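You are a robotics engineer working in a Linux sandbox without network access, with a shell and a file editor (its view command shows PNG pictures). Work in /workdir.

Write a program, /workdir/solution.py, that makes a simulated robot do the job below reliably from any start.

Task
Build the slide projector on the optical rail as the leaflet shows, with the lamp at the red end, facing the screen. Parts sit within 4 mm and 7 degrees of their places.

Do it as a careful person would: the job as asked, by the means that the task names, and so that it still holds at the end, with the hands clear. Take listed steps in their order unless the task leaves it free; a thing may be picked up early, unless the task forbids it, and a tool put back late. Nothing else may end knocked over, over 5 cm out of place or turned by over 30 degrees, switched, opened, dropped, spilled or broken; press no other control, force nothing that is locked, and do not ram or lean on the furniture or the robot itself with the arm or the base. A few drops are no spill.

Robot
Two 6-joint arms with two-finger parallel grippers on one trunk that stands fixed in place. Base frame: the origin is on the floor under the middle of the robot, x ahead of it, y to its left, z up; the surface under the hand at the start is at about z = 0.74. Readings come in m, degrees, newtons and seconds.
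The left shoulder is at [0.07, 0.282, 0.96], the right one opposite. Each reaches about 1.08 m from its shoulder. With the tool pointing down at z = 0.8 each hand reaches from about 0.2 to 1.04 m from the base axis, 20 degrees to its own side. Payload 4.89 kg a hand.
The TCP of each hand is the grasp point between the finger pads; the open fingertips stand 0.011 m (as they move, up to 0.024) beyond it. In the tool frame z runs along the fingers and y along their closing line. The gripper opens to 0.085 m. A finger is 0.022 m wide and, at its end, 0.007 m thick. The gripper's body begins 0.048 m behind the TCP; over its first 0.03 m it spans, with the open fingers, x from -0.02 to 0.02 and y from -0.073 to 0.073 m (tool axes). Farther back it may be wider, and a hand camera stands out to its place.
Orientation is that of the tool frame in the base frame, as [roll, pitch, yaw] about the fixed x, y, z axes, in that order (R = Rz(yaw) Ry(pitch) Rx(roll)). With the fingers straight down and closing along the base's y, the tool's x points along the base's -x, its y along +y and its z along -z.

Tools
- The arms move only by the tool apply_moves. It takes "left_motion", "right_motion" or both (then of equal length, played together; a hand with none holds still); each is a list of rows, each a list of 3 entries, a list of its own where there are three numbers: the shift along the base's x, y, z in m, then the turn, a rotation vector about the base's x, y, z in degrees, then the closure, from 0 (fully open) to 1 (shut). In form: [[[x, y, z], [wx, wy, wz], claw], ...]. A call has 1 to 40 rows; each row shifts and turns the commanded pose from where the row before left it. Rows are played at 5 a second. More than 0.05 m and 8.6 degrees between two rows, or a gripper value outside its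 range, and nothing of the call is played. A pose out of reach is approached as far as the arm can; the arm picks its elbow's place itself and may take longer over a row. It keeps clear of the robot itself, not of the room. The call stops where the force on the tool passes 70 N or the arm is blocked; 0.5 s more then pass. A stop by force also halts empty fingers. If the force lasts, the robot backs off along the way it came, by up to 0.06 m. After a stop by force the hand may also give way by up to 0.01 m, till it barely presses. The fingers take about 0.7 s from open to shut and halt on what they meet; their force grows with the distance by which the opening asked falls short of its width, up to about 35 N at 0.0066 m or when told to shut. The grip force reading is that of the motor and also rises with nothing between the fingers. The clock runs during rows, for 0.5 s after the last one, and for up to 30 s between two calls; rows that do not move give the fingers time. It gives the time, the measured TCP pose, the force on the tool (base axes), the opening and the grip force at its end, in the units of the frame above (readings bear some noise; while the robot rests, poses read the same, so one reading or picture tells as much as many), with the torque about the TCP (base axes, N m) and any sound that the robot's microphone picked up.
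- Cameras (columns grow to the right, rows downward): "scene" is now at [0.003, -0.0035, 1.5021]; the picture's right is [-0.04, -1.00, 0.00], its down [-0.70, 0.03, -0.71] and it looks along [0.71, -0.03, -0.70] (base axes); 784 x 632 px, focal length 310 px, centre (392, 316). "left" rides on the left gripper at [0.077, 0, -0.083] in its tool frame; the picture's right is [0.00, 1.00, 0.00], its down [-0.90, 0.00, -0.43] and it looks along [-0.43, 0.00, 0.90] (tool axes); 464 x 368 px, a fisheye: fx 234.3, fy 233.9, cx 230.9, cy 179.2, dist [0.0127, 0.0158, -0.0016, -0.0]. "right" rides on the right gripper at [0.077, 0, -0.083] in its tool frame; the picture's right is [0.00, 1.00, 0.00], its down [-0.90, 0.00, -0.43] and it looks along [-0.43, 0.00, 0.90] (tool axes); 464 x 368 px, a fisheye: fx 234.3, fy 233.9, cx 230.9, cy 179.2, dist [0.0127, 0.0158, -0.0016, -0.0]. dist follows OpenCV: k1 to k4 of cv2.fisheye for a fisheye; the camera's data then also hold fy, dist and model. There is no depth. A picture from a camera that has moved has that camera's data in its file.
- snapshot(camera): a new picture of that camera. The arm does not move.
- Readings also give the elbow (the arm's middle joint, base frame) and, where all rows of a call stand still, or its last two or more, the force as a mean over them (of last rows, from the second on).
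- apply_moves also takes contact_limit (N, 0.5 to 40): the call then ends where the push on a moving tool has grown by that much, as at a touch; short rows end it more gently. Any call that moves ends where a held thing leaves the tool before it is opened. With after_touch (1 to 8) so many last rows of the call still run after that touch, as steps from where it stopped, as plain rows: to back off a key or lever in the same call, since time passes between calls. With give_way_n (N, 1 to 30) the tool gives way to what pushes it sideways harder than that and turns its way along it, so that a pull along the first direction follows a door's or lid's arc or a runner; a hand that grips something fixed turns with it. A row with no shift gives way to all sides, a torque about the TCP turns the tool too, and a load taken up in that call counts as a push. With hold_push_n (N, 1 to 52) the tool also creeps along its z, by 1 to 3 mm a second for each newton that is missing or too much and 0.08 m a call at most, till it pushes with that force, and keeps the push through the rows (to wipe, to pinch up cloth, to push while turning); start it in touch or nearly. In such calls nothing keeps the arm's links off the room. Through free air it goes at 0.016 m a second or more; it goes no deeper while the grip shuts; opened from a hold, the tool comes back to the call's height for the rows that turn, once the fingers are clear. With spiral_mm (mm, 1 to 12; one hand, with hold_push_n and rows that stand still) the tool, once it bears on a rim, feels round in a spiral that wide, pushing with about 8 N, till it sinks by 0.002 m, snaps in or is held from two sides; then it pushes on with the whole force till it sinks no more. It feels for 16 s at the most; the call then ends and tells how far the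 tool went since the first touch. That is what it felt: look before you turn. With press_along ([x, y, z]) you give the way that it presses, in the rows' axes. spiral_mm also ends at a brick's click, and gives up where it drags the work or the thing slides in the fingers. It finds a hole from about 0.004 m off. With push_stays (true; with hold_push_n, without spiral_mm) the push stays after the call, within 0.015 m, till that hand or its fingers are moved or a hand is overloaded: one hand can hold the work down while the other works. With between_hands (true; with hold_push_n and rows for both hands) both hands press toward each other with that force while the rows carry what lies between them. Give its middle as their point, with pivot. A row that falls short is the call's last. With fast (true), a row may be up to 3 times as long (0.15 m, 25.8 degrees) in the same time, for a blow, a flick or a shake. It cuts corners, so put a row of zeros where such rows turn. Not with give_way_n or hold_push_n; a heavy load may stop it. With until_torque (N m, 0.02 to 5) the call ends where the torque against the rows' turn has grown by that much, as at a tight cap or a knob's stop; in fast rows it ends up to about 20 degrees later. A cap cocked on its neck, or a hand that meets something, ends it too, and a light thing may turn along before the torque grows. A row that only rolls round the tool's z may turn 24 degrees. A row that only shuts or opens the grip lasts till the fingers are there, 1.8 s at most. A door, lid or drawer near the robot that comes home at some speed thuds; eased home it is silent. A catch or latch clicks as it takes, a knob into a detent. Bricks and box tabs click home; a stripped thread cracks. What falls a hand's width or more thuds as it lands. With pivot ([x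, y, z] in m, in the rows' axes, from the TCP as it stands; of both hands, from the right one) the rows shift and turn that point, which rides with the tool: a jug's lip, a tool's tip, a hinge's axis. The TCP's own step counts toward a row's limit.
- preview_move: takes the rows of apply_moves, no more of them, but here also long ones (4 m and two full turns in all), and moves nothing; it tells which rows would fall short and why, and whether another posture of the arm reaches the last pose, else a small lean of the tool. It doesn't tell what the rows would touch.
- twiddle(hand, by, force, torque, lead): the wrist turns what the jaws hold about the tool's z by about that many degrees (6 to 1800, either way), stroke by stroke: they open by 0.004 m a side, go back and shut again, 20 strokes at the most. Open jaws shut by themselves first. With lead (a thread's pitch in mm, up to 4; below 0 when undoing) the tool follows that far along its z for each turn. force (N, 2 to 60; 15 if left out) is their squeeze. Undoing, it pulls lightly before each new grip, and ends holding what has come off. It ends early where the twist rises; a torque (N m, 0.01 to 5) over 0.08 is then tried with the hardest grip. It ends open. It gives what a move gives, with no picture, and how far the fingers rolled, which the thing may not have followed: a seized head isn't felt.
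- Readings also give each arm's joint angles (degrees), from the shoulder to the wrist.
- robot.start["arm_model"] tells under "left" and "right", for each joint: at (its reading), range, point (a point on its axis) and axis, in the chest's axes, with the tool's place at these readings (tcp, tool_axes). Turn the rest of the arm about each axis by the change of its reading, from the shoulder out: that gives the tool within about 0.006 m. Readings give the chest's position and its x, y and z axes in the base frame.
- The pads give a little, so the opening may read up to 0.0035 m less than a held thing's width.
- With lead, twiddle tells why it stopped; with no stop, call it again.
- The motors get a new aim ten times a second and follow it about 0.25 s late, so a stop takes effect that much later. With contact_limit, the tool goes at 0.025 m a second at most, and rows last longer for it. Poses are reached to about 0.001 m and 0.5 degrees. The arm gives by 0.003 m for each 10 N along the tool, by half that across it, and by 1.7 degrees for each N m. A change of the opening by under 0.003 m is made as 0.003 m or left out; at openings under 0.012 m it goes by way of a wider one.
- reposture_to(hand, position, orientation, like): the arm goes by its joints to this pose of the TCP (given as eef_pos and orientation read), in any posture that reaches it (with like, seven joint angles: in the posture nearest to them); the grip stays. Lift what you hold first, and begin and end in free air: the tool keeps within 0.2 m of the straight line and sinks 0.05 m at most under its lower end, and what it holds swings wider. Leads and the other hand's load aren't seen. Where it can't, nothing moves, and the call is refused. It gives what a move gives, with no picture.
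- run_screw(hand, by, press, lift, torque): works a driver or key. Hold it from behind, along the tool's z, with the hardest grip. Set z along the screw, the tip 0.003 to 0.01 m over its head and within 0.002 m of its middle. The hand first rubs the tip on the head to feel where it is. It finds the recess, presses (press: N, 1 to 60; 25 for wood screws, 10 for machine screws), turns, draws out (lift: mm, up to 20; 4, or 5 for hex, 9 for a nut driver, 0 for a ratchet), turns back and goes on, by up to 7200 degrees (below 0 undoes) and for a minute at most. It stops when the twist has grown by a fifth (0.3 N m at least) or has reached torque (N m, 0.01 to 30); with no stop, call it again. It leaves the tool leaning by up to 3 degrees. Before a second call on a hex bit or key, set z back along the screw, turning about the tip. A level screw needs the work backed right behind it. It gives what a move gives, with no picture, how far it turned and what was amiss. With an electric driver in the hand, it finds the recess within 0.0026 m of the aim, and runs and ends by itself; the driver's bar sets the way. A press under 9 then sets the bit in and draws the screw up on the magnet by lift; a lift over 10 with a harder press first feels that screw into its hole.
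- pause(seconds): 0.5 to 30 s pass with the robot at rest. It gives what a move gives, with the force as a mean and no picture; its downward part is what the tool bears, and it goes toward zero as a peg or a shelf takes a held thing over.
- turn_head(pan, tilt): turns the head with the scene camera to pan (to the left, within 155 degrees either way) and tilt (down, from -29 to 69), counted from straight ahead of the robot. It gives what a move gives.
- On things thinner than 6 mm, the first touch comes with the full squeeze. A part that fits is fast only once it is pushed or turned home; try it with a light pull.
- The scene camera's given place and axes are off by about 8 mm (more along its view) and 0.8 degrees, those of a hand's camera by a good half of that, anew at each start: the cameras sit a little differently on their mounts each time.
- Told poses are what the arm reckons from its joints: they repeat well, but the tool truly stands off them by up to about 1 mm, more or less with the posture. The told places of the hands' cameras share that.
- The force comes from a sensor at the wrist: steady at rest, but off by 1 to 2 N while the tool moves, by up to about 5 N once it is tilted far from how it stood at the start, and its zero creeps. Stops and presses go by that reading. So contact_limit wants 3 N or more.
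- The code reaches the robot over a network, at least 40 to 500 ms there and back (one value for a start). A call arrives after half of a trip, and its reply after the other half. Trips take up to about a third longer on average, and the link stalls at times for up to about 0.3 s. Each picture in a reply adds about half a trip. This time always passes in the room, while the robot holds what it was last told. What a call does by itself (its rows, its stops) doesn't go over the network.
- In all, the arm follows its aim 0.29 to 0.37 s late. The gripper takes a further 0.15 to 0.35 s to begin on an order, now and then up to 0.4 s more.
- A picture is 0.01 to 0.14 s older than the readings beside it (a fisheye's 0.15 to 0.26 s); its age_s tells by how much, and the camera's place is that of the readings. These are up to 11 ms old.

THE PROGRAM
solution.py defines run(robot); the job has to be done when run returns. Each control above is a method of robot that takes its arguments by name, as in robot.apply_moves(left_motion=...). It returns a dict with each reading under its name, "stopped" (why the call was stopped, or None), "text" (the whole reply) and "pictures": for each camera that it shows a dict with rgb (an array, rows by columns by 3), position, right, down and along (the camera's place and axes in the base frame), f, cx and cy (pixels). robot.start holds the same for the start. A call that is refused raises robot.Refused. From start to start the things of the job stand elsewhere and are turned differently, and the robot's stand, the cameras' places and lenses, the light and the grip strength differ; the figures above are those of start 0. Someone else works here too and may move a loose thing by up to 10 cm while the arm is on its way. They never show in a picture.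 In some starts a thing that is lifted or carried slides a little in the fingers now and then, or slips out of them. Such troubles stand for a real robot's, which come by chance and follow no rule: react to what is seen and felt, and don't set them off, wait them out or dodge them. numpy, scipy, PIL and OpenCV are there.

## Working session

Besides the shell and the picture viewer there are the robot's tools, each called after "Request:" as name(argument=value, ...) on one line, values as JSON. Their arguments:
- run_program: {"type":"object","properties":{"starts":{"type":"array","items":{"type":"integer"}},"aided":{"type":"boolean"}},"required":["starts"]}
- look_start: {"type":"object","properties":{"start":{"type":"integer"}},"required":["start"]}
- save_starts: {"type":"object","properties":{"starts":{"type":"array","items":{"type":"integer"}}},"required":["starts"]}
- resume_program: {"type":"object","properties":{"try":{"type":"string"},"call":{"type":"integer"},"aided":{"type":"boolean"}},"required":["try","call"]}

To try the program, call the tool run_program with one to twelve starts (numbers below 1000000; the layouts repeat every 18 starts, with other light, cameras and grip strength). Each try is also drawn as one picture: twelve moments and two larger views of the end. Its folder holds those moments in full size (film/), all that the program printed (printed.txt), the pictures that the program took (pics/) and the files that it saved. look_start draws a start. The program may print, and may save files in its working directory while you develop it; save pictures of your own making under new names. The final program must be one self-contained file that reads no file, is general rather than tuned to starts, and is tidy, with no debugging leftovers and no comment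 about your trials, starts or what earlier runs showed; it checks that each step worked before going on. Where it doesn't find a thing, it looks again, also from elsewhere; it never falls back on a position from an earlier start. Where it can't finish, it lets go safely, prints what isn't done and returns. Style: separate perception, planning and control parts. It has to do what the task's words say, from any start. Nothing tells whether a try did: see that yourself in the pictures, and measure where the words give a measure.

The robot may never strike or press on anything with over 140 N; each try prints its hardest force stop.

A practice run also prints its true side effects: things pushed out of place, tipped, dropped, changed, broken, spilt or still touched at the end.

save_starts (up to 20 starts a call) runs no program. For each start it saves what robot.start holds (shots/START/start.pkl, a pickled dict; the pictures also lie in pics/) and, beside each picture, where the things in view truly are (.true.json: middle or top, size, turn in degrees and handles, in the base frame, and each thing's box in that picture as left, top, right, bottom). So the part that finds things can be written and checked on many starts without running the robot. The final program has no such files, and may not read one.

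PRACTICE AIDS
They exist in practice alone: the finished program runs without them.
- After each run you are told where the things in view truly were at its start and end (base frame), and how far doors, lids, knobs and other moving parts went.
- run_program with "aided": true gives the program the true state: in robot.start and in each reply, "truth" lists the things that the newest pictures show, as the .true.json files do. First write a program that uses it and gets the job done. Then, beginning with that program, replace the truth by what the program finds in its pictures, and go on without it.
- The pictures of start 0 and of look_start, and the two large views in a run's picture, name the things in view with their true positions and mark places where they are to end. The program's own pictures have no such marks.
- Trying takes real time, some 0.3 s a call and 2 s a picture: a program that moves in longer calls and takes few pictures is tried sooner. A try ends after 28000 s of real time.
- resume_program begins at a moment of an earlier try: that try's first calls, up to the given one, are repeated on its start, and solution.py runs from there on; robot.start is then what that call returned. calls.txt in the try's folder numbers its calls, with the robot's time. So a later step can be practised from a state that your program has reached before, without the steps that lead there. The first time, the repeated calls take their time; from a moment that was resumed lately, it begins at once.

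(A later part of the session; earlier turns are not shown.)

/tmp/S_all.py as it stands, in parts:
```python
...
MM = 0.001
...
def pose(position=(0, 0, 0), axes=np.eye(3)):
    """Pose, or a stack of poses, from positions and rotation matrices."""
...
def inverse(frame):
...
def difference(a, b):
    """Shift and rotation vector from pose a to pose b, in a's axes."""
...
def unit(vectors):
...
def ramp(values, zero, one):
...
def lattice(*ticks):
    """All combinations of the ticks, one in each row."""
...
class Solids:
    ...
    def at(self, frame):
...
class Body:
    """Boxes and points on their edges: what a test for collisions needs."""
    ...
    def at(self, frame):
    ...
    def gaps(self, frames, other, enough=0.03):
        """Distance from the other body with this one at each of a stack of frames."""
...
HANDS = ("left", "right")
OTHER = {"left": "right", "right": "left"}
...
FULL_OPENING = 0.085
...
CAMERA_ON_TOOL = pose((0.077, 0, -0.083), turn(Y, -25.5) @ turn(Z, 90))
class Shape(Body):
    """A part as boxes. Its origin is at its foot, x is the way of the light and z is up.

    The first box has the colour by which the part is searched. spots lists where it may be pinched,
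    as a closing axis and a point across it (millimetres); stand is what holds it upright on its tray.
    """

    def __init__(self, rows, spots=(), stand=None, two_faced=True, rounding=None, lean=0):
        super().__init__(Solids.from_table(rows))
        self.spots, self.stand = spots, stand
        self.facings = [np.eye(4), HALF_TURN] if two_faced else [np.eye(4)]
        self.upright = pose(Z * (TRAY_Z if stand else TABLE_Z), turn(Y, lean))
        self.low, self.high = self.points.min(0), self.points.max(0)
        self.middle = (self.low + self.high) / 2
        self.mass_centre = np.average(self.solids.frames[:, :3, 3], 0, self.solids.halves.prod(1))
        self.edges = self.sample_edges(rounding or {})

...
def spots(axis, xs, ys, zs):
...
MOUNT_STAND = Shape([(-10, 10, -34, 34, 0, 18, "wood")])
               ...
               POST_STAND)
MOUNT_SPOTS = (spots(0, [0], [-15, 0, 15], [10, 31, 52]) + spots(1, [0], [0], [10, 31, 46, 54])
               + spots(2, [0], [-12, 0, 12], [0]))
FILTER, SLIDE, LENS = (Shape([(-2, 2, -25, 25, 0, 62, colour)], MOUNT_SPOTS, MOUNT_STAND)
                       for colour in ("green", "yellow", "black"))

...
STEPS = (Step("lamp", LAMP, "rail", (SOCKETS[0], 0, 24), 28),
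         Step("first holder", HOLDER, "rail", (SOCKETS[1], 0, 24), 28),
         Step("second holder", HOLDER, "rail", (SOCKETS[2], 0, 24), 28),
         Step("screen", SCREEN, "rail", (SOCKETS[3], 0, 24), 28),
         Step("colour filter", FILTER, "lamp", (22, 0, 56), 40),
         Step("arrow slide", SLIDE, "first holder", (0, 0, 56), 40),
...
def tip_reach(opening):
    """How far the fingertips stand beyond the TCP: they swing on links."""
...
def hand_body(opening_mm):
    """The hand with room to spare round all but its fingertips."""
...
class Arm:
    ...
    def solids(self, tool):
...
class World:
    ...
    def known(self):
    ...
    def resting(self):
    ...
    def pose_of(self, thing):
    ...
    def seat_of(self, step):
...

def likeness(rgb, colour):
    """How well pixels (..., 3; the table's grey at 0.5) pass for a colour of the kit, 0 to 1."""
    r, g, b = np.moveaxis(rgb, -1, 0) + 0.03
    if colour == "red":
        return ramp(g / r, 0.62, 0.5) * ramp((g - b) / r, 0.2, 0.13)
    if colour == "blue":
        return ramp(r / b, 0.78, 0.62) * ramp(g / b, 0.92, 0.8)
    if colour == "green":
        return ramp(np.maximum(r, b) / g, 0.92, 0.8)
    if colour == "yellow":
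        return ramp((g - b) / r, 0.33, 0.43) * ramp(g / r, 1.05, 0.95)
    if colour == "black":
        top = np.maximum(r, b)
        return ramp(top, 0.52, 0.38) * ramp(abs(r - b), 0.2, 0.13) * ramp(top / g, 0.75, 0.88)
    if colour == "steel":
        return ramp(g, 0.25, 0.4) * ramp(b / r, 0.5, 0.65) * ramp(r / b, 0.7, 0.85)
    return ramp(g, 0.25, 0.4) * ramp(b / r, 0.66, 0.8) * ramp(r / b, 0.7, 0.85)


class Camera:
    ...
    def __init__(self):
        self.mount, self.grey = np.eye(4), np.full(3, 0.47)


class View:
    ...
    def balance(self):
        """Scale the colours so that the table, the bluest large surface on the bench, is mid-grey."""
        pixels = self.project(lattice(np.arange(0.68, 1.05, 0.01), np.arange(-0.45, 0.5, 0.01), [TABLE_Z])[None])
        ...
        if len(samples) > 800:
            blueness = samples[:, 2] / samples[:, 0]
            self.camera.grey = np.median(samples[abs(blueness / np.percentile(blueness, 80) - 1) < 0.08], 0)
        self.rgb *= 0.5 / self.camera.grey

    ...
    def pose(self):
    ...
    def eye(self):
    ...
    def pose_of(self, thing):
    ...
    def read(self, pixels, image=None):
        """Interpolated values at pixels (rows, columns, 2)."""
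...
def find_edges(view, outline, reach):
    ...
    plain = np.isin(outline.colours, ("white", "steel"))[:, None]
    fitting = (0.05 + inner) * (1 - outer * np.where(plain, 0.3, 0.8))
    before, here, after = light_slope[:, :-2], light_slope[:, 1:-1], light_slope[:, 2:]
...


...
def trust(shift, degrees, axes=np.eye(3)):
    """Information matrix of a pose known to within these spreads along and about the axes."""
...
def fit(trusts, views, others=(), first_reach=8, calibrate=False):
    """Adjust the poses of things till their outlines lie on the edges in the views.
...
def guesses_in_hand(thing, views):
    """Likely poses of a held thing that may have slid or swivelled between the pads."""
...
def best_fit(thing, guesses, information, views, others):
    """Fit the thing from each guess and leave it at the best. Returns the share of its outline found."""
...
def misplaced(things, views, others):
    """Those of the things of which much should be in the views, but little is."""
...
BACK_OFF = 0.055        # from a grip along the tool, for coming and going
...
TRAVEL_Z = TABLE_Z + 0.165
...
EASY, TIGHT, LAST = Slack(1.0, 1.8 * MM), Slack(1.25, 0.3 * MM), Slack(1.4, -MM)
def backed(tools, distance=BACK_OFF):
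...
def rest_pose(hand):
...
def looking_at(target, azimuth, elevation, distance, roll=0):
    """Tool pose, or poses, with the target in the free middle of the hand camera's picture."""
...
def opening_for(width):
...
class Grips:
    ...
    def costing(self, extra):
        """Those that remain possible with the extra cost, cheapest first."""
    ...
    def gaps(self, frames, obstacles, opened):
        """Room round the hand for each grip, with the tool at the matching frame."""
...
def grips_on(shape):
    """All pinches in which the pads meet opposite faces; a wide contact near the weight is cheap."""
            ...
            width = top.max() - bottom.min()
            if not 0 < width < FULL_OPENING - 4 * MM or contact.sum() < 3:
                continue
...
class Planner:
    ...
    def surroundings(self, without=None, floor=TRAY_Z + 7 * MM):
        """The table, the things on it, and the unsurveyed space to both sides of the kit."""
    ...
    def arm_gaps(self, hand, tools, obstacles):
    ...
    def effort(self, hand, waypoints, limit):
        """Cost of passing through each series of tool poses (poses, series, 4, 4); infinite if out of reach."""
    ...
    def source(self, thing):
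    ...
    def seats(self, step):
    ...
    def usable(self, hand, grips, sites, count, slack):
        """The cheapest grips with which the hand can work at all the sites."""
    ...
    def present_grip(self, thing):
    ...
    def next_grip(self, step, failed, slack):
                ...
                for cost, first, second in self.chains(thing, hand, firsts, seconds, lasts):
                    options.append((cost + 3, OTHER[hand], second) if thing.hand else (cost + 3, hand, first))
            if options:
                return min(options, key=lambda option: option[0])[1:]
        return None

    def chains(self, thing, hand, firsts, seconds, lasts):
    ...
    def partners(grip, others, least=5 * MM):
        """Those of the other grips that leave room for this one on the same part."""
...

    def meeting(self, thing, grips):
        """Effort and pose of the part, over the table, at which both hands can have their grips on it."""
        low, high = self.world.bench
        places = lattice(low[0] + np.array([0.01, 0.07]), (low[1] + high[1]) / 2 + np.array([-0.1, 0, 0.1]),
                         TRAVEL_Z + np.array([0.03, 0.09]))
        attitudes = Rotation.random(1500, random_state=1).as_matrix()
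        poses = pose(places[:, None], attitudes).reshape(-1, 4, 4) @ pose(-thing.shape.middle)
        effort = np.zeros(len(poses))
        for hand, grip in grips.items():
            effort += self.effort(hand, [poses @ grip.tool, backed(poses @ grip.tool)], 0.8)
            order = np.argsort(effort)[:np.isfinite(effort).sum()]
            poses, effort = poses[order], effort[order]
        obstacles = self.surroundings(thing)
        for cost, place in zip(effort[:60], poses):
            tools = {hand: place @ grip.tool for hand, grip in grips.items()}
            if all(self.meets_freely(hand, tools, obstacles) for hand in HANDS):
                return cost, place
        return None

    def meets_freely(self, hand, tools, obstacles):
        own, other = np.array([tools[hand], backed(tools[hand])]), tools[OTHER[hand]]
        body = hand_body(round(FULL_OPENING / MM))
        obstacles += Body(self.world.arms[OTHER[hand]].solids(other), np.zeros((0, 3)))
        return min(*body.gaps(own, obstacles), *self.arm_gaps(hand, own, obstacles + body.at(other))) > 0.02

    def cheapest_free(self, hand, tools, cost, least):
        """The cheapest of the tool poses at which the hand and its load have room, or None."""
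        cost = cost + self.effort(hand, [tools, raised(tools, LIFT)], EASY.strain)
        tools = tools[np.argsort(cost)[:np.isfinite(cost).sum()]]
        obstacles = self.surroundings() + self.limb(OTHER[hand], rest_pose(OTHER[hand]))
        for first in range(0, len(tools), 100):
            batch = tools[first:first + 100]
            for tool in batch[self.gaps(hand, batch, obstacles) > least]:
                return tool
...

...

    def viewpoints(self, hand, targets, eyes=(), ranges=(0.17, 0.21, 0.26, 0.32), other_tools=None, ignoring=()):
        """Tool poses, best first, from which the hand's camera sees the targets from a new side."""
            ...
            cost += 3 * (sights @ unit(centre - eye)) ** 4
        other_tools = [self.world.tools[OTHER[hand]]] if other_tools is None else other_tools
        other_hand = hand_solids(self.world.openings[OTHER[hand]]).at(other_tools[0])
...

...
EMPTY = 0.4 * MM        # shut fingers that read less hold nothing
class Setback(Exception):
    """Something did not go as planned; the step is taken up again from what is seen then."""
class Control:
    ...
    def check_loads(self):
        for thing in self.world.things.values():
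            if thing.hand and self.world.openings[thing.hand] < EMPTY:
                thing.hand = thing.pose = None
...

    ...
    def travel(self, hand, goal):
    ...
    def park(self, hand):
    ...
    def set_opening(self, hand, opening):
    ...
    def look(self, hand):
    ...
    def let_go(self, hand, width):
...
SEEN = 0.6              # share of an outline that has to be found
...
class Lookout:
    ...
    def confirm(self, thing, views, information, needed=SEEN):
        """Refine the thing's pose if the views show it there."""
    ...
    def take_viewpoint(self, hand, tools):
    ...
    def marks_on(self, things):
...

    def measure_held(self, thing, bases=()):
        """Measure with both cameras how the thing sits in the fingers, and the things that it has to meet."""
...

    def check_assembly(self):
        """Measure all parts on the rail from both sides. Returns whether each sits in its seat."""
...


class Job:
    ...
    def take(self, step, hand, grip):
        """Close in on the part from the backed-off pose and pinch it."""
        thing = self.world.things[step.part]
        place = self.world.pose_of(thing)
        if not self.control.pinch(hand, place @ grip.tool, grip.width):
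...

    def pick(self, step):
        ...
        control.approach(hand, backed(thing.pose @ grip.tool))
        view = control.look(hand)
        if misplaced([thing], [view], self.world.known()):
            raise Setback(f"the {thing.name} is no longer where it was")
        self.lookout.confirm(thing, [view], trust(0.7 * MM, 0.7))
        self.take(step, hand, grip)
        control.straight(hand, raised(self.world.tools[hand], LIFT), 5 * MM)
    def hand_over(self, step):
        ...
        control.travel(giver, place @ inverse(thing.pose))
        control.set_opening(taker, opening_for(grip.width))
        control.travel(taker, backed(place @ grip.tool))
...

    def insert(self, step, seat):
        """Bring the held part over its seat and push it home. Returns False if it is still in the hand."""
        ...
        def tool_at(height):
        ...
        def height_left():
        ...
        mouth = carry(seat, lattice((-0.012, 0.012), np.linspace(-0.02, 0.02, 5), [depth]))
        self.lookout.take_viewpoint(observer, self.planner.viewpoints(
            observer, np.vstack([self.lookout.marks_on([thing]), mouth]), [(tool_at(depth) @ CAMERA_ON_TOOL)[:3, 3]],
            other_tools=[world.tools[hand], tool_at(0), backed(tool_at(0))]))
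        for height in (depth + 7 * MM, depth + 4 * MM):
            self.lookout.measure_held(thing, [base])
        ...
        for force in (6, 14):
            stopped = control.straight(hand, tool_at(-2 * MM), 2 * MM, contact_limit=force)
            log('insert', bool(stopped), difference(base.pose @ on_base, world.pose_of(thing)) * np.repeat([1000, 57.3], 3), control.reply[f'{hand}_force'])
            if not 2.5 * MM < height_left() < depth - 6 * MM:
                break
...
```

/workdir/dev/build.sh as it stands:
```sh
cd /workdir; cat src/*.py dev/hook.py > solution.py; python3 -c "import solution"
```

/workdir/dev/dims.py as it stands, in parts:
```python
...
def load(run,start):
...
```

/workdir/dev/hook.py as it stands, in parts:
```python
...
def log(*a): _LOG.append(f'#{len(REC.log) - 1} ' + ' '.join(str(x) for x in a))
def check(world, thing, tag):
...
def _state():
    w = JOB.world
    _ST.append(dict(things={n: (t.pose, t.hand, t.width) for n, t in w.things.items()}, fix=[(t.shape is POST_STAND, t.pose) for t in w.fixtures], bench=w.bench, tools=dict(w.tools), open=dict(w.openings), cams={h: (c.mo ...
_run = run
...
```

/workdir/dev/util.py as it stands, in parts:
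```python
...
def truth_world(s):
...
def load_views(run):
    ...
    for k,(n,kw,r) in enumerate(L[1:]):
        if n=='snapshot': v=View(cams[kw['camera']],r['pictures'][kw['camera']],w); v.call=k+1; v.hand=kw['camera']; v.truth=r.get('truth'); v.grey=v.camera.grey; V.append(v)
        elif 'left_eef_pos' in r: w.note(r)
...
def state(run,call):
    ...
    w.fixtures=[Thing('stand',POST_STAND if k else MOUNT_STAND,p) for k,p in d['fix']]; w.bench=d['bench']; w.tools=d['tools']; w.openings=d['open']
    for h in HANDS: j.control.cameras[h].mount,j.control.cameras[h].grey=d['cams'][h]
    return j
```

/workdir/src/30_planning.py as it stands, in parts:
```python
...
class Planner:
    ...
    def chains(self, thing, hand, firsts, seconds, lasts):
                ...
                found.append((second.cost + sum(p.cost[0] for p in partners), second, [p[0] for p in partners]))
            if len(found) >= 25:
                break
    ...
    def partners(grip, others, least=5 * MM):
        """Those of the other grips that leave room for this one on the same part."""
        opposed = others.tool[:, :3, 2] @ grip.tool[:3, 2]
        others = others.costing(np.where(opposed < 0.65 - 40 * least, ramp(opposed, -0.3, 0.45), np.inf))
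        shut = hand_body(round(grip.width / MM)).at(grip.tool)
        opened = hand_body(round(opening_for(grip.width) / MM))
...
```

View /workdir/v/a.png

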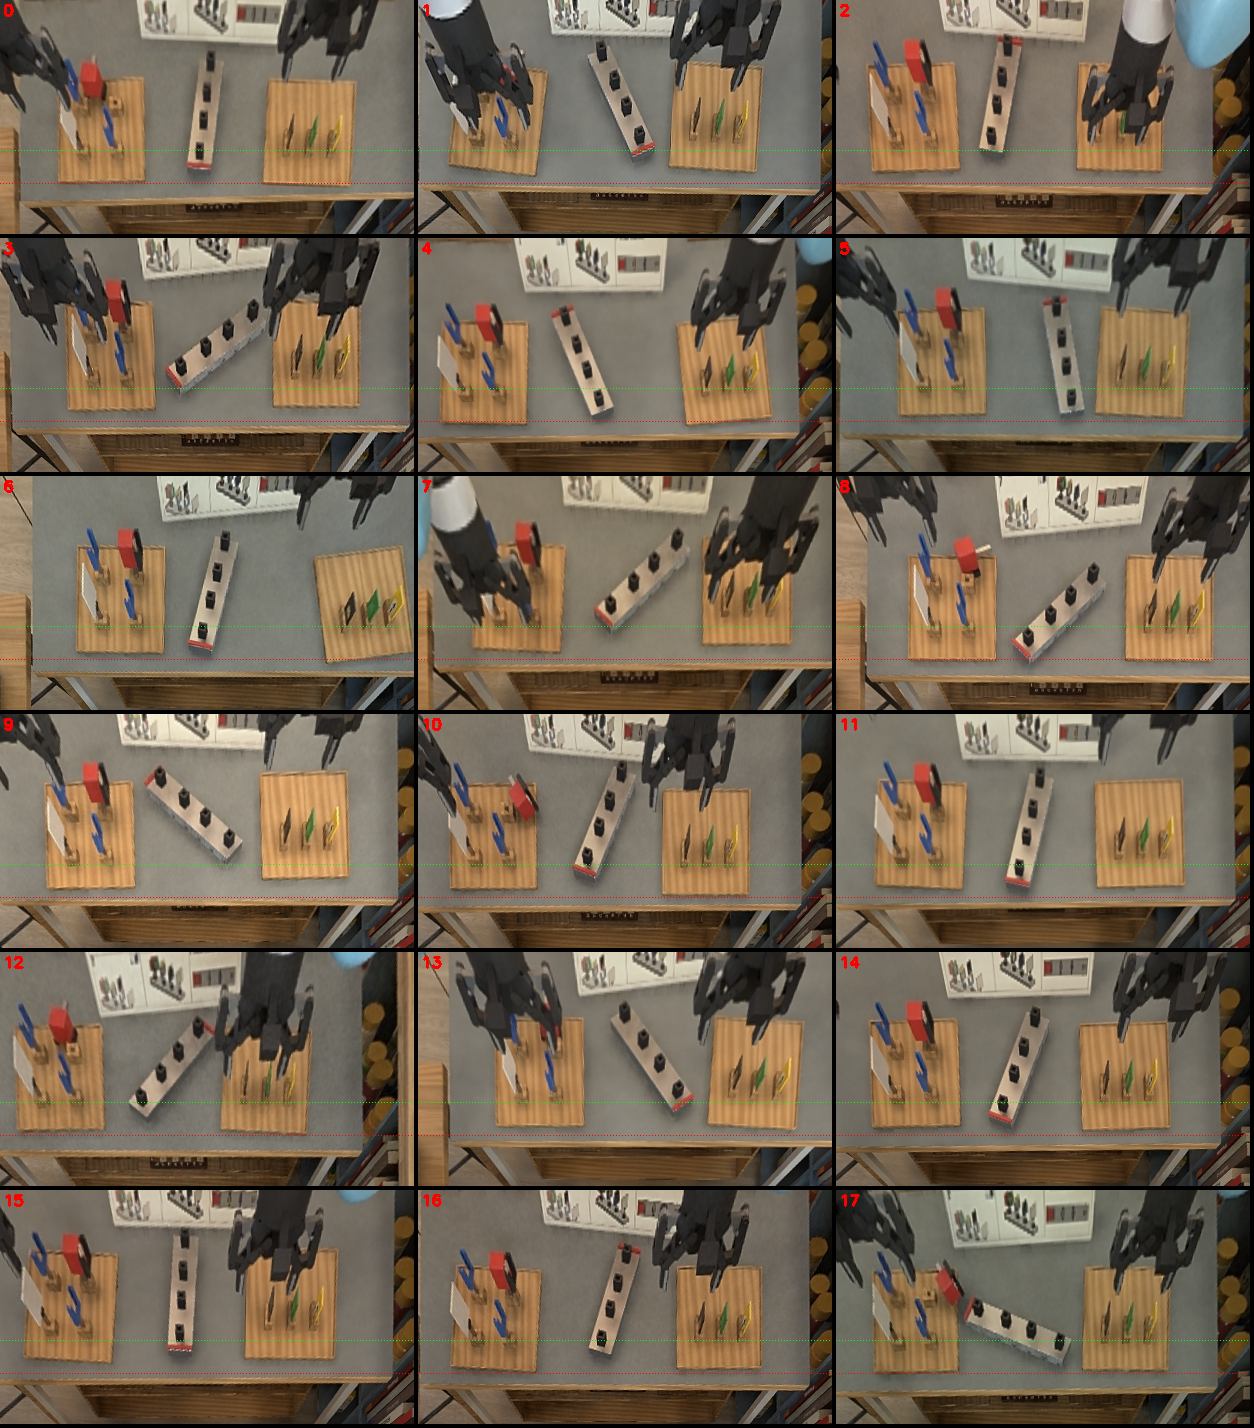

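```bash
cd /workdir && cat > /tmp/t.py <<'EOF'
import sys,re; sys.path.insert(0,'/workdir/dev')
from util import *
for run in ('011_start1','011_start9','011_start3'):
    L=pickle.load(open(f'/workdir/runs/{run}/rec.pkl','rb'))
    for l in open(f'/workdir/runs/{run}/log.txt'):
        if ' insert ' in l:
            k=int(l.split()[0][1:]); h='left' if 'left_motion' in L[k][1] else 'right'
            cmd=L[k-1][2][h+'_eef_pos'][2]+sum(r[0][2] for r in L[k][1][h+'_motion'])
            print(run,k,h[0],l.split()[2],'F',[L[i][2][h+'_force'][2] for i in (k-1,k,k+1,k+2)],'z-cmd',[round((L[i][2][h+'_eef_pos'][2]-cmd)*1000,1) for i in (k,k+1)],'dt',round(L[k][2]['time']-L[k-1][2]['time'],1))
EOF
python3 /tmp/t.py
```

```text
011_start1 67 l False F [-2.0, 3.2, -0.3, -0.1] z-cmd [2.5, 2.5] dt 4.8
011_start1 96 l False F [-0.5, 4.4, -0.3, -0.3] z-cmd [2.3, 2.4] dt 4.6
011_start1 125 l False F [-1.1, 3.1, -0.5, -0.6] z-cmd [2.3, 0.3] dt 4.6
011_start1 154 l False F [-0.3, 3.2, 0.3, -0.9] z-cmd [2.6, 2.6] dt 4.8
011_start1 267 l False F [0.3, 4.5, 0.3, -0.6] z-cmd [2.4, 2.4] dt 6.0
011_start1 296 r False F [0.2, 3.5, -0.1, -0.3] z-cmd [1.0, -0.9] dt 5.8
011_start1 328 l False F [-1.2, 2.6, -0.4, -1.4] z-cmd [2.7, 0.6] dt 6.0
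011_start9 64 l False F [-1.1, 3.7, 0.3, -0.6] z-cmd [2.3, 2.3] dt 5.1
011_start9 95 l False F [0.5, 3.8, 0.9, 0.3] z-cmd [1.9, 0.3] dt 5.1
011_start9 124 l False F [0.2, 3.6, 1.0, 0.4] z-cmd [1.7, -0.2] dt 4.9
011_start9 155 l False F [-0.4, 4.0, 0.5, -0.3] z-cmd [2.8, 2.8] dt 4.9
011_start9 184 r False F [-0.5, 4.4, 0.2, -0.7] z-cmd [3.1, 3.1] dt 6.1
011_start9 213 r False F [-0.2, 2.2, -0.1, -0.5] z-cmd [1.1, -0.2] dt 6.2
011_start9 242 r False F [-0.1, 5.4, -0.1, -0.6] z-cmd [2.3, 2.3] dt 6.0
011_start3 62 l False F [-0.4, 4.5, 0.8, 0.5] z-cmd [2.2, 2.2] dt 4.5
011_start3 93 l False F [-0.6, 3.5, 0.4, -0.6] z-cmd [2.3, -0.1] dt 4.5
011_start3 125 l False F [-0.7, 1.0, 0.0, -0.4] z-cmd [2.0, 1.0] dt 4.5
011_start3 166 r True F [2.9, 4.1, 3.4, 3.3] z-cmd [2.9, 2.9] dt 4.3
011_start3 195 r False F [0.8, 4.9, 1.2, 0.4] z-cmd [1.8, -0.1] dt 5.7
011_start3 224 r False F [-0.7, 2.4, -0.2, -0.3] z-cmd [2.1, 0.0] dt 5.7
011_start3 253 r False F [1.4, 5.2, 1.7, 1.5] z-cmd [2.1, -0.1] dt 5.7
```

```bash
cd /workdir && cat > dev/ed.py <<'EOF'
def rep(f,a,b,n=1):
    p='/workdir/'+f; s=open(p).read(); assert s.count(a)==n,(f,a,s.count(a)); open(p,'w').write(s.replace(a,b))
def between(f,a,b,new):
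    p='/workdir/'+f; s=open(p).read(); assert s.count(a)==1,(f,a,s.count(a)); i=s.index(a); j=s.index(b,i+1); open(p,'w').write(s[:i]+new+s[j:])
H,M,V,Q,P,C,J=['src/'+n+'.py' for n in '00_head 10_models 20_vision 25_search 30_planning 40_control 50_job'.split()]
EOF
cat > /tmp/e.py <<'EOF'
import sys; sys.path.insert(0,'/workdir/dev')
from ed import *
rep(V,'''        return ramp((g - b) / r, 0.33, 0.43) * ramp(g / r, 1.05, 0.95)''',
'''        glaring = ramp(g / r, 0.85, 1)
        return ramp((g - b) / r + 0.2 * glaring, 0.33, 0.43) * ramp(g / r, 1.12, 1.04)''')
rep(V,'self.mount, self.grey = np.eye(4), np.full(3, 0.47)','self.mount, self.greys = np.eye(4), []')
rep(V,'''            self.camera.grey = np.median(samples[abs(blueness / np.percentile(blueness, 80) - 1) < 0.08], 0)
        self.rgb *= 0.5 / self.camera.grey''','''            usual = np.percentile(blueness, 80, method="nearest")
            self.camera.greys.append(np.median(samples[abs(blueness / usual - 1) < 0.08], 0))
        self.rgb *= 0.5 / np.median(self.camera.greys or [0.5], 0)''')
rep(V,'fitting = (0.05 + inner) *','fitting = (FLOOR + (1.05 - FLOOR) * inner) *')
rep(V,'''def likeness(rgb''','''FLOOR = 0.2


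def likeness(rgb''')
# windows
rep(M,'''    as a closing axis and a point across it (millimetres); stand is what holds it upright on its tray.
''','''    as a closing axis and a point across it (millimetres); stand is what holds it upright on its tray;
    window gives the height and radius of an optical surface, which the fingers keep off.
''')
rep(M,'rounding=None, lean=0):','rounding=None, lean=0, window=(0, 0)):')
rep(M,'self.spots, self.stand = spots, stand','self.spots, self.stand, self.window = spots, stand, np.array(window) * MM')
rep(M,'spots(0, [0], [-15, 0, 15], [10, 31, 52]) +','spots(0, [0], [-15, 0, 15], [50, 55]) + spots(0, [0], [-21, 21], [4, 31])\n               +')
rep(M,'MOUNT_SPOTS, MOUNT_STAND)\n','MOUNT_SPOTS, MOUNT_STAND, window=(24, 17.5))\n')
rep(P,'''            if not 0 < width < FULL_OPENING - 4 * MM or contact.sum() < 3:''','''            on_window = axis == 0 and np.linalg.norm(points - Z * shape.window[0], axis=1).min() < shape.window[1]
            if not 0 < width < FULL_OPENING - 4 * MM or contact.sum() < 3 or on_window:''')
rep(P,'''            if options:
                return min(options, key=lambda option: option[0])[1:]
        return None
''','''            if any(cost < 13 for cost, _, _ in options):
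                break
        return min(options, key=lambda option: option[0])[1:] if options else None
''')
rep(P,'''                    options.append((cost + 3, OTHER[hand], second) if thing.hand else (cost + 3, hand, first))''',
'''                    cost += 6 if twice else 3
                    options.append((cost, OTHER[hand], second) if thing.hand else (cost, hand, first))''')
between(P,'    def meeting(','    def cheapest_free','''    def meeting(self, thing, grips):
        """Cost and pose of the part at which both hands can have their grips on it, or None.

        The place is low, well over the table and, where that can be, over a free part of it.
        """
        (low, high), obstacles = self.world.bench, self.surroundings(thing)
        offsets = lattice((0.01, 0.06, 0.11), np.linspace(-0.15, 0.15, 5), (-0.02, 0.03, 0.09))
        places = offsets + (low[0], (low[1] + high[1]) / 2, TRAVEL_Z)
        beneath = np.linalg.norm(places[:, None, :2] - obstacles.points[:, :2], axis=2).min(1, initial=1)
        attitudes = Rotation.random(600, random_state=1).as_matrix()
        poses = pose(places[:, None], attitudes).reshape(-1, 4, 4) @ pose(-thing.shape.middle)
        cost = np.repeat(0.8 + offsets @ (-7, 0, 7) + ramp(beneath, 0.07, 0.02), len(attitudes))
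        for hand, grip in grips.items():
            cost += self.effort(hand, [poses @ grip.tool, backed(poses @ grip.tool)], 0.8)
            order = np.argsort(cost)[:np.isfinite(cost).sum()]
            poses, cost = poses[order], cost[order]
        opened = hand_body(round(FULL_OPENING / MM))
        for first in range(0, len(poses), 50):
            batch = np.arange(len(poses))[first:first + 50]
            for grip, back in itertools.product(grips.values(), (0, BACK_OFF)):
                batch = batch[opened.gaps(backed(poses[batch] @ grip.tool, back), obstacles) > 0.025]
            for k in batch:
                tools = {hand: poses[k] @ grip.tool for hand, grip in grips.items()}
                if all(self.arm_is_free(hand, tools, obstacles) for hand in HANDS):
                    return cost[k], poses[k]
        return None

    def arm_is_free(self, hand, tools, obstacles):
        own, other = np.array([tools[hand], backed(tools[hand])]), tools[OTHER[hand]]
        obstacles += Body(self.world.arms[OTHER[hand]].solids(other), np.zeros((0, 3)))
        return self.arm_gaps(hand, own, obstacles + hand_body(round(FULL_OPENING / MM)).at(other)).min() > 0.02

''')
between(P,'    def viewpoints(','        other_tools = [self','''    def viewpoints(self, hand, targets, eyes=(), other_tools=None, ignoring=()):
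        """Tool poses, best first, from which the hand's camera sees the targets from a new side.

        Unless one of the earlier eyes saw them broadside, this one should.
        """
        centre = targets.mean(0)
        nearest = max(0.17, 1.5 * np.linalg.norm(targets - centre, axis=1).max())
        azimuth, elevation, roll, farther = lattice(np.arange(0, 360, 15), (25, 38, 51, 64, 77),
                                                    np.arange(-90, 91, 30), (1, 1.25, 1.55, 1.9)).T
        tools = looking_at(centre, azimuth, elevation, nearest * farther, roll)
        cameras = tools @ CAMERA_ON_TOOL
        sights, earlier = unit(centre - cameras[:, :3, 3]), unit(centre - np.reshape(eyes, (-1, 3)))
        cost = self.effort(hand, [tools], 0.9) + 1.5 * farther + 0.3 * (roll / 90) ** 2
        cost += 0.5 * ((elevation - 48) / 25) ** 2 + 3 * ((sights @ earlier.T) ** 4).sum(1)
        spreads, axes = np.linalg.eigh(np.cov(targets.T))
        new, old = (np.linalg.norm(s @ axes * np.sqrt(spreads[0] / spreads), axis=1) for s in (sights, earlier))
        cost += 4 * ramp(np.maximum(new, old.max(initial=0)), 0.6, 0.1)
''')
rep(C,'''            if thing.hand and self.world.openings[thing.hand] < EMPTY:''','''            lost = f"({thing.hand} hand): the held thing left" in (self.reply["stopped"] or "")
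            if thing.hand and (lost or self.world.openings[thing.hand] < EMPTY):''')
between(J,'    def measure_held(','    def check_assembly','''    def watch(self, thing, marks, next_tools=()):
        """Bring the free hand's camera to where it sees the marks from another side than the holding hand's."""
        tools, observer = [self.world.tools[thing.hand], *next_tools], OTHER[thing.hand]
        own_eye = (tools[0] @ CAMERA_ON_TOOL)[:3, 3]
        if not self.take_viewpoint(observer, self.planner.viewpoints(observer, marks, [own_eye], tools)):
            raise Setback(f"the {observer} camera gets no view of the {thing.name}")

    def measure_held(self, thing, bases=()):
        """Measure with both cameras how the thing sits in the fingers, and the things that it has to meet."""
        views, before = [self.control.look(hand) for hand in HANDS], thing.pose
        between_pads = trust((5 * MM, MM, 5 * MM), (1.5, 10, 1.5), thing.pose[:3, :3].T)
        if best_fit(thing, [before], between_pads, views, self.world.resting()) < 0.8:
            thing.pose = before
            if best_fit(thing, [before, *guesses_in_hand(thing, views)], between_pads, views,
                        self.world.resting()) < SEEN:
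                thing.pose = before
                raise Setback(f"the {thing.name} is not seen well in the fingers")
        for base in bases:
            if not self.confirm(base, views, trust(1.5 * MM, 1)):
                raise Setback(f"the {base.name} is no longer where it was")
        support = fit({thing: between_pads, **dict.fromkeys(bases, trust(MM, 1))}, views, self.world.known(), 3)
        log('held', thing.name, {t.name: s.astype(int).tolist() for t, s in support.items()}, np.round(difference(inverse(before), inverse(thing.pose)) * np.repeat([1000, 57.3], 3), 1))
        for t in support: check(self.world, t, 'held')

''')
between(J,'        control.set_opening(taker, opening_for(grip.width))','    def insert','''        self.lookout.watch(thing, self.lookout.marks_on([thing]))
        self.lookout.measure_held(thing)
        if len(self.planner.partners(grip, self.planner.present_grip(thing), 0)):
            control.set_opening(taker, opening_for(grip.width))
            control.travel(taker, backed(self.world.pose_of(thing) @ grip.tool))
            self.take(step, taker, grip)
            control.let_go(giver, width)
            control.park(giver)

''')
rep(J,'''        view = control.look(hand)
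        if misplaced([thing], [view], self.world.known()):
            raise Setback(f"the {thing.name} is no longer where it was")
        self.lookout.confirm(thing, [view], trust(0.7 * MM, 0.7))
''','')
rep(J,'''        """Close in on the part from the backed-off pose and pinch it."""
        thing = self.world.things[step.part]
''','''        """From the backed-off pose, take a last look at the part, close in and pinch it."""
        thing, view = self.world.things[step.part], self.control.look(hand)
        if misplaced([thing], [view], self.world.known()):
            raise Setback(f"the {thing.name} is no longer where it was")
        self.lookout.confirm(thing, [view], trust(0.7 * MM, 0.7))
''')
between(J,'        self.lookout.take_viewpoint(observer, self.planner','        for height in','''        self.lookout.watch(thing, np.vstack([self.lookout.marks_on([thing]), mouth]), [tool_at(0), backed(tool_at(0))])
''')
rep(J,'tool_at(-2 * MM)','tool_at(-4 * MM)')
rep(J,'if not 2.5 * MM < height_left()','if not MM < height_left()')
rep('dev/hook.py','(c.mount, c.grey)','(c.mount, list(c.greys))')
rep('dev/util.py',"j.control.cameras[h].grey=d['cams'][h]","g=d['cams'][h]; j.control.cameras[h].greys=list(np.reshape(g,(-1,3)))")
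rep('dev/util.py'," v.grey=v.camera.grey;","")
EOF
python3 /tmp/e.py && cat dev/par.sh && (python3 dev/plan_test.py "range(9)" > /tmp/a.txt 2>&1 & python3 dev/plan_test.py "range(9,18)" > /tmp/b.txt 2>&1; wait; cat /tmp/a.txt /tmp/b.txt)
```

```text
#!/bin/bash
export OMP_NUM_THREADS=1 OPENBLAS_NUM_THREADS=1; f=$1; shift
python3 $f 0 "$@" > /tmp/a.txt 2>&1 &  python3 $f 1 "$@" > /tmp/b.txt 2>&1; wait; cat /tmp/a.txt /tmp/b.txt
[2814, 2558, 2558, 2560, 3200, 3200, 3200] 4.295435905456543
0 | L46/50/0.9 | L60/10/0.4 | L60/20/0.5 | L80/40/1.8 | R4/0/0.7 | R50/10/1.0 | R4/40/0.8 3s
1 | L46/60/1.3 | L60/10/0.4 | L60/30/0.6 | L80/40/1.7 | R4/0/0.7 | R50/10/1.0 | L4/30/0.7 3s
2 | L40/10/0.9 R46/80/0.2 L46/50/0.9 | L60/30/0.5 | L60/10/0.6 | L4/0/0.8 | NOGRIP | R50/40/7.6 L50/40/1.4 | L4/40/0.9 14s
3 | L40/10/0.3 | L60/10/0.5 | L60/10/4.0 R60/70/0.2 L60/40/1.3 | L4/20/2.1 R4/50/0.9 | R4/10/0.8 | R50/40/2.2 | R4/20/0.5 12s
4 | L46/20/0.5 | L60/10/0.4 | L60/10/0.4 | L4/0/0.8 | L50/40/2.4 | R50/30/1.3 | L4/40/0.9 3s
5 | L46/30/0.7 | L60/10/0.4 | L60/10/0.4 | L4/0/0.8 | R50/20/1.2 | R50/10/1.0 | R4/0/0.5 3s
6 | L46/0/0.3 | L60/10/0.4 | L60/10/0.4 | L80/30/1.2 | R4/0/0.7 | R4/0/0.5 | R4/10/0.5 3s
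7 | L40/10/0.3 | L60/20/0.6 | L60/30/1.7 | L4/20/1.9 R4/50/0.9 | R4/10/0.7 | R50/40/1.5 | R4/20/0.6 4s
8 | L46/70/1.6 R46/10/0.3 | L60/10/0.4 | L60/20/2.2 | L80/50/2.7 | R4/10/0.7 | R50/10/1.1 | R4/10/0.5 4s
[2814, 2558, 2558, 2560, 3200, 3200, 3200] 4.201319456100464
9 | L40/10/0.3 | L60/10/0.4 | L60/10/0.4 | L4/0/0.8 | R50/30/1.4 | R50/20/1.1 | R4/0/0.5 3s
10 | L52/40/0.9 | L60/10/0.4 | L60/10/0.4 | L80/40/1.3 | R4/10/0.7 | R50/30/1.2 | R4/30/0.7 3s
11 | L40/0/0.3 | L60/10/0.3 | L60/10/0.3 | L80/30/1.1 | R4/0/0.7 | R50/10/1.0 | R4/10/0.5 3s
12 | L46/70/1.4 R40/50/1.1 | L60/30/0.5 | L60/10/1.1 | L4/0/0.8 | L50/40/2.6 | L4/50/2.5 | R4/30/0.6 4s
13 | L46/90/0.6 R40/0/0.3 | R60/10/0.3 | L60/30/0.6 | R80/40/1.2 | R4/0/0.7 | R4/20/0.7 | R4/10/0.6 4s
14 | L40/0/0.3 | L60/10/0.3 | L60/10/0.3 | L80/30/1.2 | R4/0/0.7 | R50/10/1.0 | R4/20/0.5 3s
15 | L40/0/0.3 | L60/10/0.3 | L60/10/0.3 | L80/30/1.1 | R4/0/0.7 | R50/10/1.0 | L4/20/0.6 3s
16 | L46/30/0.6 | L60/10/0.3 | L60/10/0.3 | L4/0/0.8 | R50/40/1.4 | R50/20/1.1 | R4/10/0.5 3s
17 | L52/90/0.9 R46/40/0.5 | L60/10/0.4 | L60/10/0.4 
 NOROUTE view right [[-27.0, -22.0, 109.0, 88.0, 90.0, -27.0], [50.0, 44.0, 95.0, 188.0, 143.0, 133.0]] strain [-0.      0.5101] env [0.03 0.03] other [0.03 0.03]
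 
 NOROUTE rest right [[50.0, 44.0, 95.0, 188.0, 143.0, 133.0], [-27.0, -22.0, 109.0, 88.0, 90.0, -27.0]] strain [ 0.5101 -0.    ] env [0.03 0.03] other [0.03 0.03]
 | L4/0/0.7 | R50/40/1.4 | R50/20/1.1 | R4/10/0.5 5s
```

```bash
cd /workdir && cat > /tmp/t.py <<'EOF'
import sys,re; sys.path.insert(0,'/workdir/dev')
from util import *
w,st=truth_world(2); P=Planner(w)
for h in HANDS: w.tools[h]=rest_pose(h)
for s in STEPS[:4]: w.things[s.part].pose=w.seat_of(s)
step=STEPS[4]; th=w.things[step.part]; G=grips_on(th.shape)
def d(g): return f"w{g.width*1000:.0f} z{np.round(g.tool[:3,2],2)} tip{np.round((g.tool[:3,3]+g.tool[:3,2]*tip_reach(g.width))*1000)} c{g.cost:.1f}"
starts={h:P.usable(h,G,[P.source(th)],200,EASY) for h in HANDS}
ends={h:sum((P.usable(h,G,[s],120,EASY) for s in P.seats(step)),G[:0]) for h in HANDS}
for n,D in (('start',starts),('end',ends)):
    for h in HANDS: print(n,h,len(D[h]),Counter((round(g.width*1000),*np.round(g.tool[:3,2],1).tolist()) for g in D[h]).keys())
t=time.time()
for h in HANDS:
    ok=[(k,len(P.partners(g,starts[h])),len(P.partners(g,ends[h]))) for k,g in enumerate(G.costing(0)[:1500])]
    print(h,sum(a>0 for k,a,b in ok),sum(b>0 for k,a,b in ok),[k for k,a,b in ok if a and b][:30],time.time()-t)
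    for k in [k for k,a,b in ok if a and b][:30]:
        g=G.costing(0)[k]
        print(d(g),'|',[(d(p),(P.meeting(th,{h:p,OTHER[h]:g}) or [None])[0]) for p in (P.partners(g,starts[h])[0],P.partners(g,ends[h])[0])]) if k%5==0 else 0
EOF
python3 /tmp/t.py
```

```text
start left 100 dict_keys([(4, 0.0, 0.8, -0.6), (4, 0.0, 0.6, -0.8), (4, 0.0, 0.9, -0.5), (4, 0.0, 0.5, -0.9)])
start right 211 dict_keys([(4, 0.0, -0.0, -1.0), (50, 0.0, 0.0, -1.0), (4, 0.0, 0.2, -1.0), (50, 0.2, 0.0, -1.0), (4, 0.0, -0.2, -1.0), (50, 0.5, 0.0, -0.9), (50, 0.3, 0.0, -0.9), (4, 0.0, 0.3, -0.9), (50, 0.6, 0.0, -0.8), (4, 0.0, 0.5, -0.9), (50, 0.8, 0.0, -0.6)])
end left 14 dict_keys([(50, -0.6, 0.0, -0.8), (50, 0.6, 0.0, -0.8), (50, 0.5, 0.0, -0.9), (50, -0.5, 0.0, -0.9), (50, 0.8, 0.0, -0.6), (50, -0.8, 0.0, -0.6)])
end right 0 dict_keys([])
left 779 360 [0, 1, 2, 3, 4, 5, 10, 11, 22, 23, 24, 25, 28, 29, 30, 31, 32, 33, 38, 39, 46, 47, 48, 49, 52, 53, 54, 55, 56, 57] 7.288189888000488
w50 z[0.64 0.   0.77] tip[ 8.  0. 40.] c0.1 | [('w4 z[ 0.    0.77 -0.64] tip[ 0.  1. 49.] c1.5', np.float64(2.667911762328509)), ('w50 z[-0.77  0.   -0.64] tip[-7.  0. 61.] c2.9', None)]
w50 z[-0.64  0.    0.77] tip[-7.  0. 39.] c0.1 | [('w4 z[ 0.    0.77 -0.64] tip[ 0.  1. 49.] c1.5', np.float64(3.454741578032243)), ('w50 z[ 0.64  0.   -0.77] tip[ 1.  0. 53.] c2.2', None)]
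w50 z[0.64 0.   0.77] tip[ 7.  0. 39.] c0.1 | [('w4 z[ 0.    0.77 -0.64] tip[ 0.  1. 49.] c1.5', np.float64(2.6653166923360785)), ('w50 z[-0.64  0.   -0.77] tip[-1.  0. 53.] c2.2', None)]
w50 z[0.77 0.   0.64] tip[ 8.  0. 38.] c0.1 | [('w4 z[ 0.    0.77 -0.64] tip[ 0.  1. 49.] c1.5', np.float64(2.3480235419498188)), ('w50 z[-0.77  0.   -0.64] tip[-7.  0. 61.] c2.8', None)]
w50 z[0.77 0.   0.64] tip[ 7.  0. 39.] c0.2 | [('w4 z[ 0.    0.77 -0.64] tip[ 0.  1. 49.] c1.5', np.float64(2.3472118101758173)), ('w50 z[-0.77  0.   -0.64] tip[-7.  0. 61.] c3.0', None)]
w50 z[-0.87  0.    0.5 ] tip[-6.  0. 38.] c0.2 | [('w4 z[ 0.    0.77 -0.64] tip[ 0.  1. 54.] c1.5', np.float64(2.2265697509608224)), ('w50 z[ 0.77  0.   -0.64] tip[ 7.  0. 61.] c3.0', None)]
right 875 0 [] 14.506564855575562
```

```bash
cd /workdir && cat > /tmp/t.py <<'EOF'
import sys,re; sys.path.insert(0,'/workdir/dev')
from util import *
for L in (2,9):
    w,st=truth_world(L); P=Planner(w)
    for s in STEPS[:4]: w.things[s.part].pose=w.seat_of(s)
    th=w.things['colour filter']; G=grips_on(th.shape); rng=np.random.default_rng(0); R={}
    t=time.time()
    for i in range(500):
        a,b=G[rng.integers(len(G))],G[rng.integers(len(G))]; o=a.tool[:3,2]@b.tool[:3,2]
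        if o<.5: m=P.meeting(th,{'left':a,'right':b}); R.setdefault(round(o,1),[]).append(m[0] if m else np.inf)
    print(time.time()-t,{float(k):(round(float(np.isfinite(v).mean()),1),round(float(np.median(v)),1)) for k,v in sorted(R.items())})
EOF
python3 /tmp/t.py
```

```text
12.364252805709839 {-1.0: (0.0, inf), -0.9: (0.1, inf), -0.8: (0.4, inf), -0.7: (0.6, 4.1), -0.6: (0.8, 3.2), -0.5: (0.9, 2.6), -0.4: (1.0, 2.2), -0.3: (1.0, 1.8), -0.2: (1.0, 1.3), -0.1: (1.0, 1.2), 0.0: (1.0, 1.0), 0.1: (1.0, 0.8), 0.2: (1.0, 0.7), 0.3: (1.0, 0.5), 0.4: (1.0, 0.4), 0.5: (1.0, 0.4)}
12.037302494049072 {-1.0: (0.0, inf), -0.9: (0.0, inf), -0.8: (0.4, inf), -0.7: (0.7, 3.1), -0.6: (0.9, 2.4), -0.5: (1.0, 2.1), -0.4: (1.0, 1.6), -0.3: (1.0, 1.4), -0.2: (1.0, 1.1), -0.1: (1.0, 1.0), 0.0: (1.0, 0.8), 0.1: (1.0, 0.7), 0.2: (1.0, 0.6), 0.3: (1.0, 0.5), 0.4: (1.0, 0.4), 0.5: (1.0, 0.4)}
```

```bash
cd /workdir && cat > /tmp/e.py <<'EOF'
import sys; sys.path.insert(0,'/workdir/dev')
from ed import *
rep(P,'''        """Those of the other grips that leave room for this one on the same part."""
        opposed = others.tool[:, :3, 2] @ grip.tool[:3, 2]
        others = others.costing(np.where(opposed < 0.65 - 40 * least, ramp(opposed, -0.3, 0.45), np.inf))
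''','''        """Those of the other grips that leave room for this one; the hands meet best at a right angle."""
        cosine = others.tool[:, :3, 2] @ grip.tool[:3, 2]
        others = others.costing(np.where((cosine > -0.55 - 0.2) & (cosine < 0.65 - 40 * least), 5 * cosine ** 2, np.inf))
'''.replace('-0.55 - 0.2','40 * least - 0.95').replace('''        others = others.costing(np.where((cosine > 40 * least - 0.95) & (cosine < 0.65 - 40 * least), 5 * cosine ** 2, np.inf))''','''        others = others.costing(np.where(abs(cosine + 0.15) < 0.8 - 40 * least, 5 * cosine ** 2, np.inf))'''))
rep(P,'len(found) >= 25','len(found) >= 60')
EOF
python3 /tmp/e.py && (python3 dev/plan_test.py "(2,3,7,8)" v > /tmp/a.txt 2>&1 & python3 dev/plan_test.py "(12,13,17)" > /tmp/b.txt 2>&1; wait; cat /tmp/a.txt /tmp/b.txt)
```

```text
[2814, 2558, 2558, 2560, 3200, 3200, 3200] 2.988459587097168
2 
   lamp: L w40 z[ 0 0.2 -1] c1.2 R w46 z[ 0.9 0-0.3] c0.3 L w46 z[-0.6 0-0.8] c1.2 
   first holder: L w60 z[-0.5 0-0.9] c0.5 
   second holder: L w60 z[-0.2 0-1] c0.6 
   screen: L w4 z[ 0-0-1.] c0.8 
   colour filter: L w4 z[ 0 0.9 -0.5] c2.3 R w50 z[0.6 00.8] c0.2 L w50 z[ 0.6 0-0.8] c1.3 
   arrow slide: R w50 z[ 0.6 0-0.8] c7.2 L w50 z[-0.6 0-0.8] c1.4 
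   lens: L w4 z[ 0 0.6 -0.8] c0.9 8s
3 
   lamp: L w40 z[ 0 0.2 -1] c0.3 
   first holder: L w60 z[ 0.2 0-1] c0.5 
   second holder: L w60 z[-0.2 0-1] c2.8 R w60 z[-0.9 0 0.3] c0.3 L w60 z[-0.5 0-0.9] c1.5 
   screen: L w4 z[ 0-0.3 -0.9] c1.8 R w4 z[ 0 0.8 -0.6] c0.9 
   colour filter: R w4 z[ 0 0.2 -1] c0.8 
   arrow slide: R w50 z[ 0.6 0-0.8] c2.2 
   lens: R w4 z[ 0 0.3 -0.9] c0.5 4s
7 
   lamp: L w40 z[ 0 0.2 -1] c0.3 
   first holder: L w60 z[-0.3 0-0.9] c0.6 
   second holder: L w60 z[-0.5 0-0.9] c1.7 
   screen: L w4 z[ 0-0.3 -0.9] c1.6 R w4 z[ 0 0.8 -0.6] c0.9 
   colour filter: R w4 z[ 0 0.2 -1] c0.7 
   arrow slide: R w50 z[ 0.6 0-0.8] c1.5 
   lens: R w4 z[ 0 0.3 -0.9] c0.6 3s
8 
   lamp: L w46 z[ 0.9 0-0.3] c1.1 R w46 z[-0.2 0-1] c0.3 
   first holder: L w60 z[ 0.2 0-1] c0.4 
   second holder: L w60 z[-0.3 0-0.9] c2.2 
   screen: L w80 z[-0.8 0-0.6] c2.7 
   colour filter: R w4 z[ 0 0.2 -1] c0.7 
   arrow slide: R w50 z[ 0.2 0-1] c1.1 
   lens: R w4 z[ 0 0.2 -1] c0.5 3s
[2814, 2558, 2558, 2560, 3200, 3200, 3200] 3.0562875270843506
12 | L46/70/0.9 R40/50/1.1 | L60/30/0.5 | L60/10/1.1 | L4/0/0.8 | L50/40/2.6 | L4/50/2.5 | R4/30/0.6 3s
13 | L46/90/0.2 R40/0/0.3 | R60/10/0.3 | L60/30/0.6 | R80/40/1.2 | R4/0/0.7 | R4/20/0.7 | R4/10/0.6 3s
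17 | L52/90/0.5 R46/40/0.5 | L60/10/0.4 | L60/10/0.4 
 NOROUTE view right [[-27.0, -22.0, 109.0, 88.0, 90.0, -27.0], [50.0, 44.0, 95.0, 188.0, 143.0, 133.0]] strain [-0.      0.5101] env [0.03 0.03] other [0.03 0.03]
 
 NOROUTE rest right [[50.0, 44.0, 95.0, 188.0, 143.0, 133.0], [-27.0, -22.0, 109.0, 88.0, 90.0, -27.0]] strain [ 0.5101 -0.    ] env [0.03 0.03] other [0.03 0.03]
 | L4/0/0.7 | R50/40/1.4 | R50/20/1.1 | R4/10/0.5 4s
```

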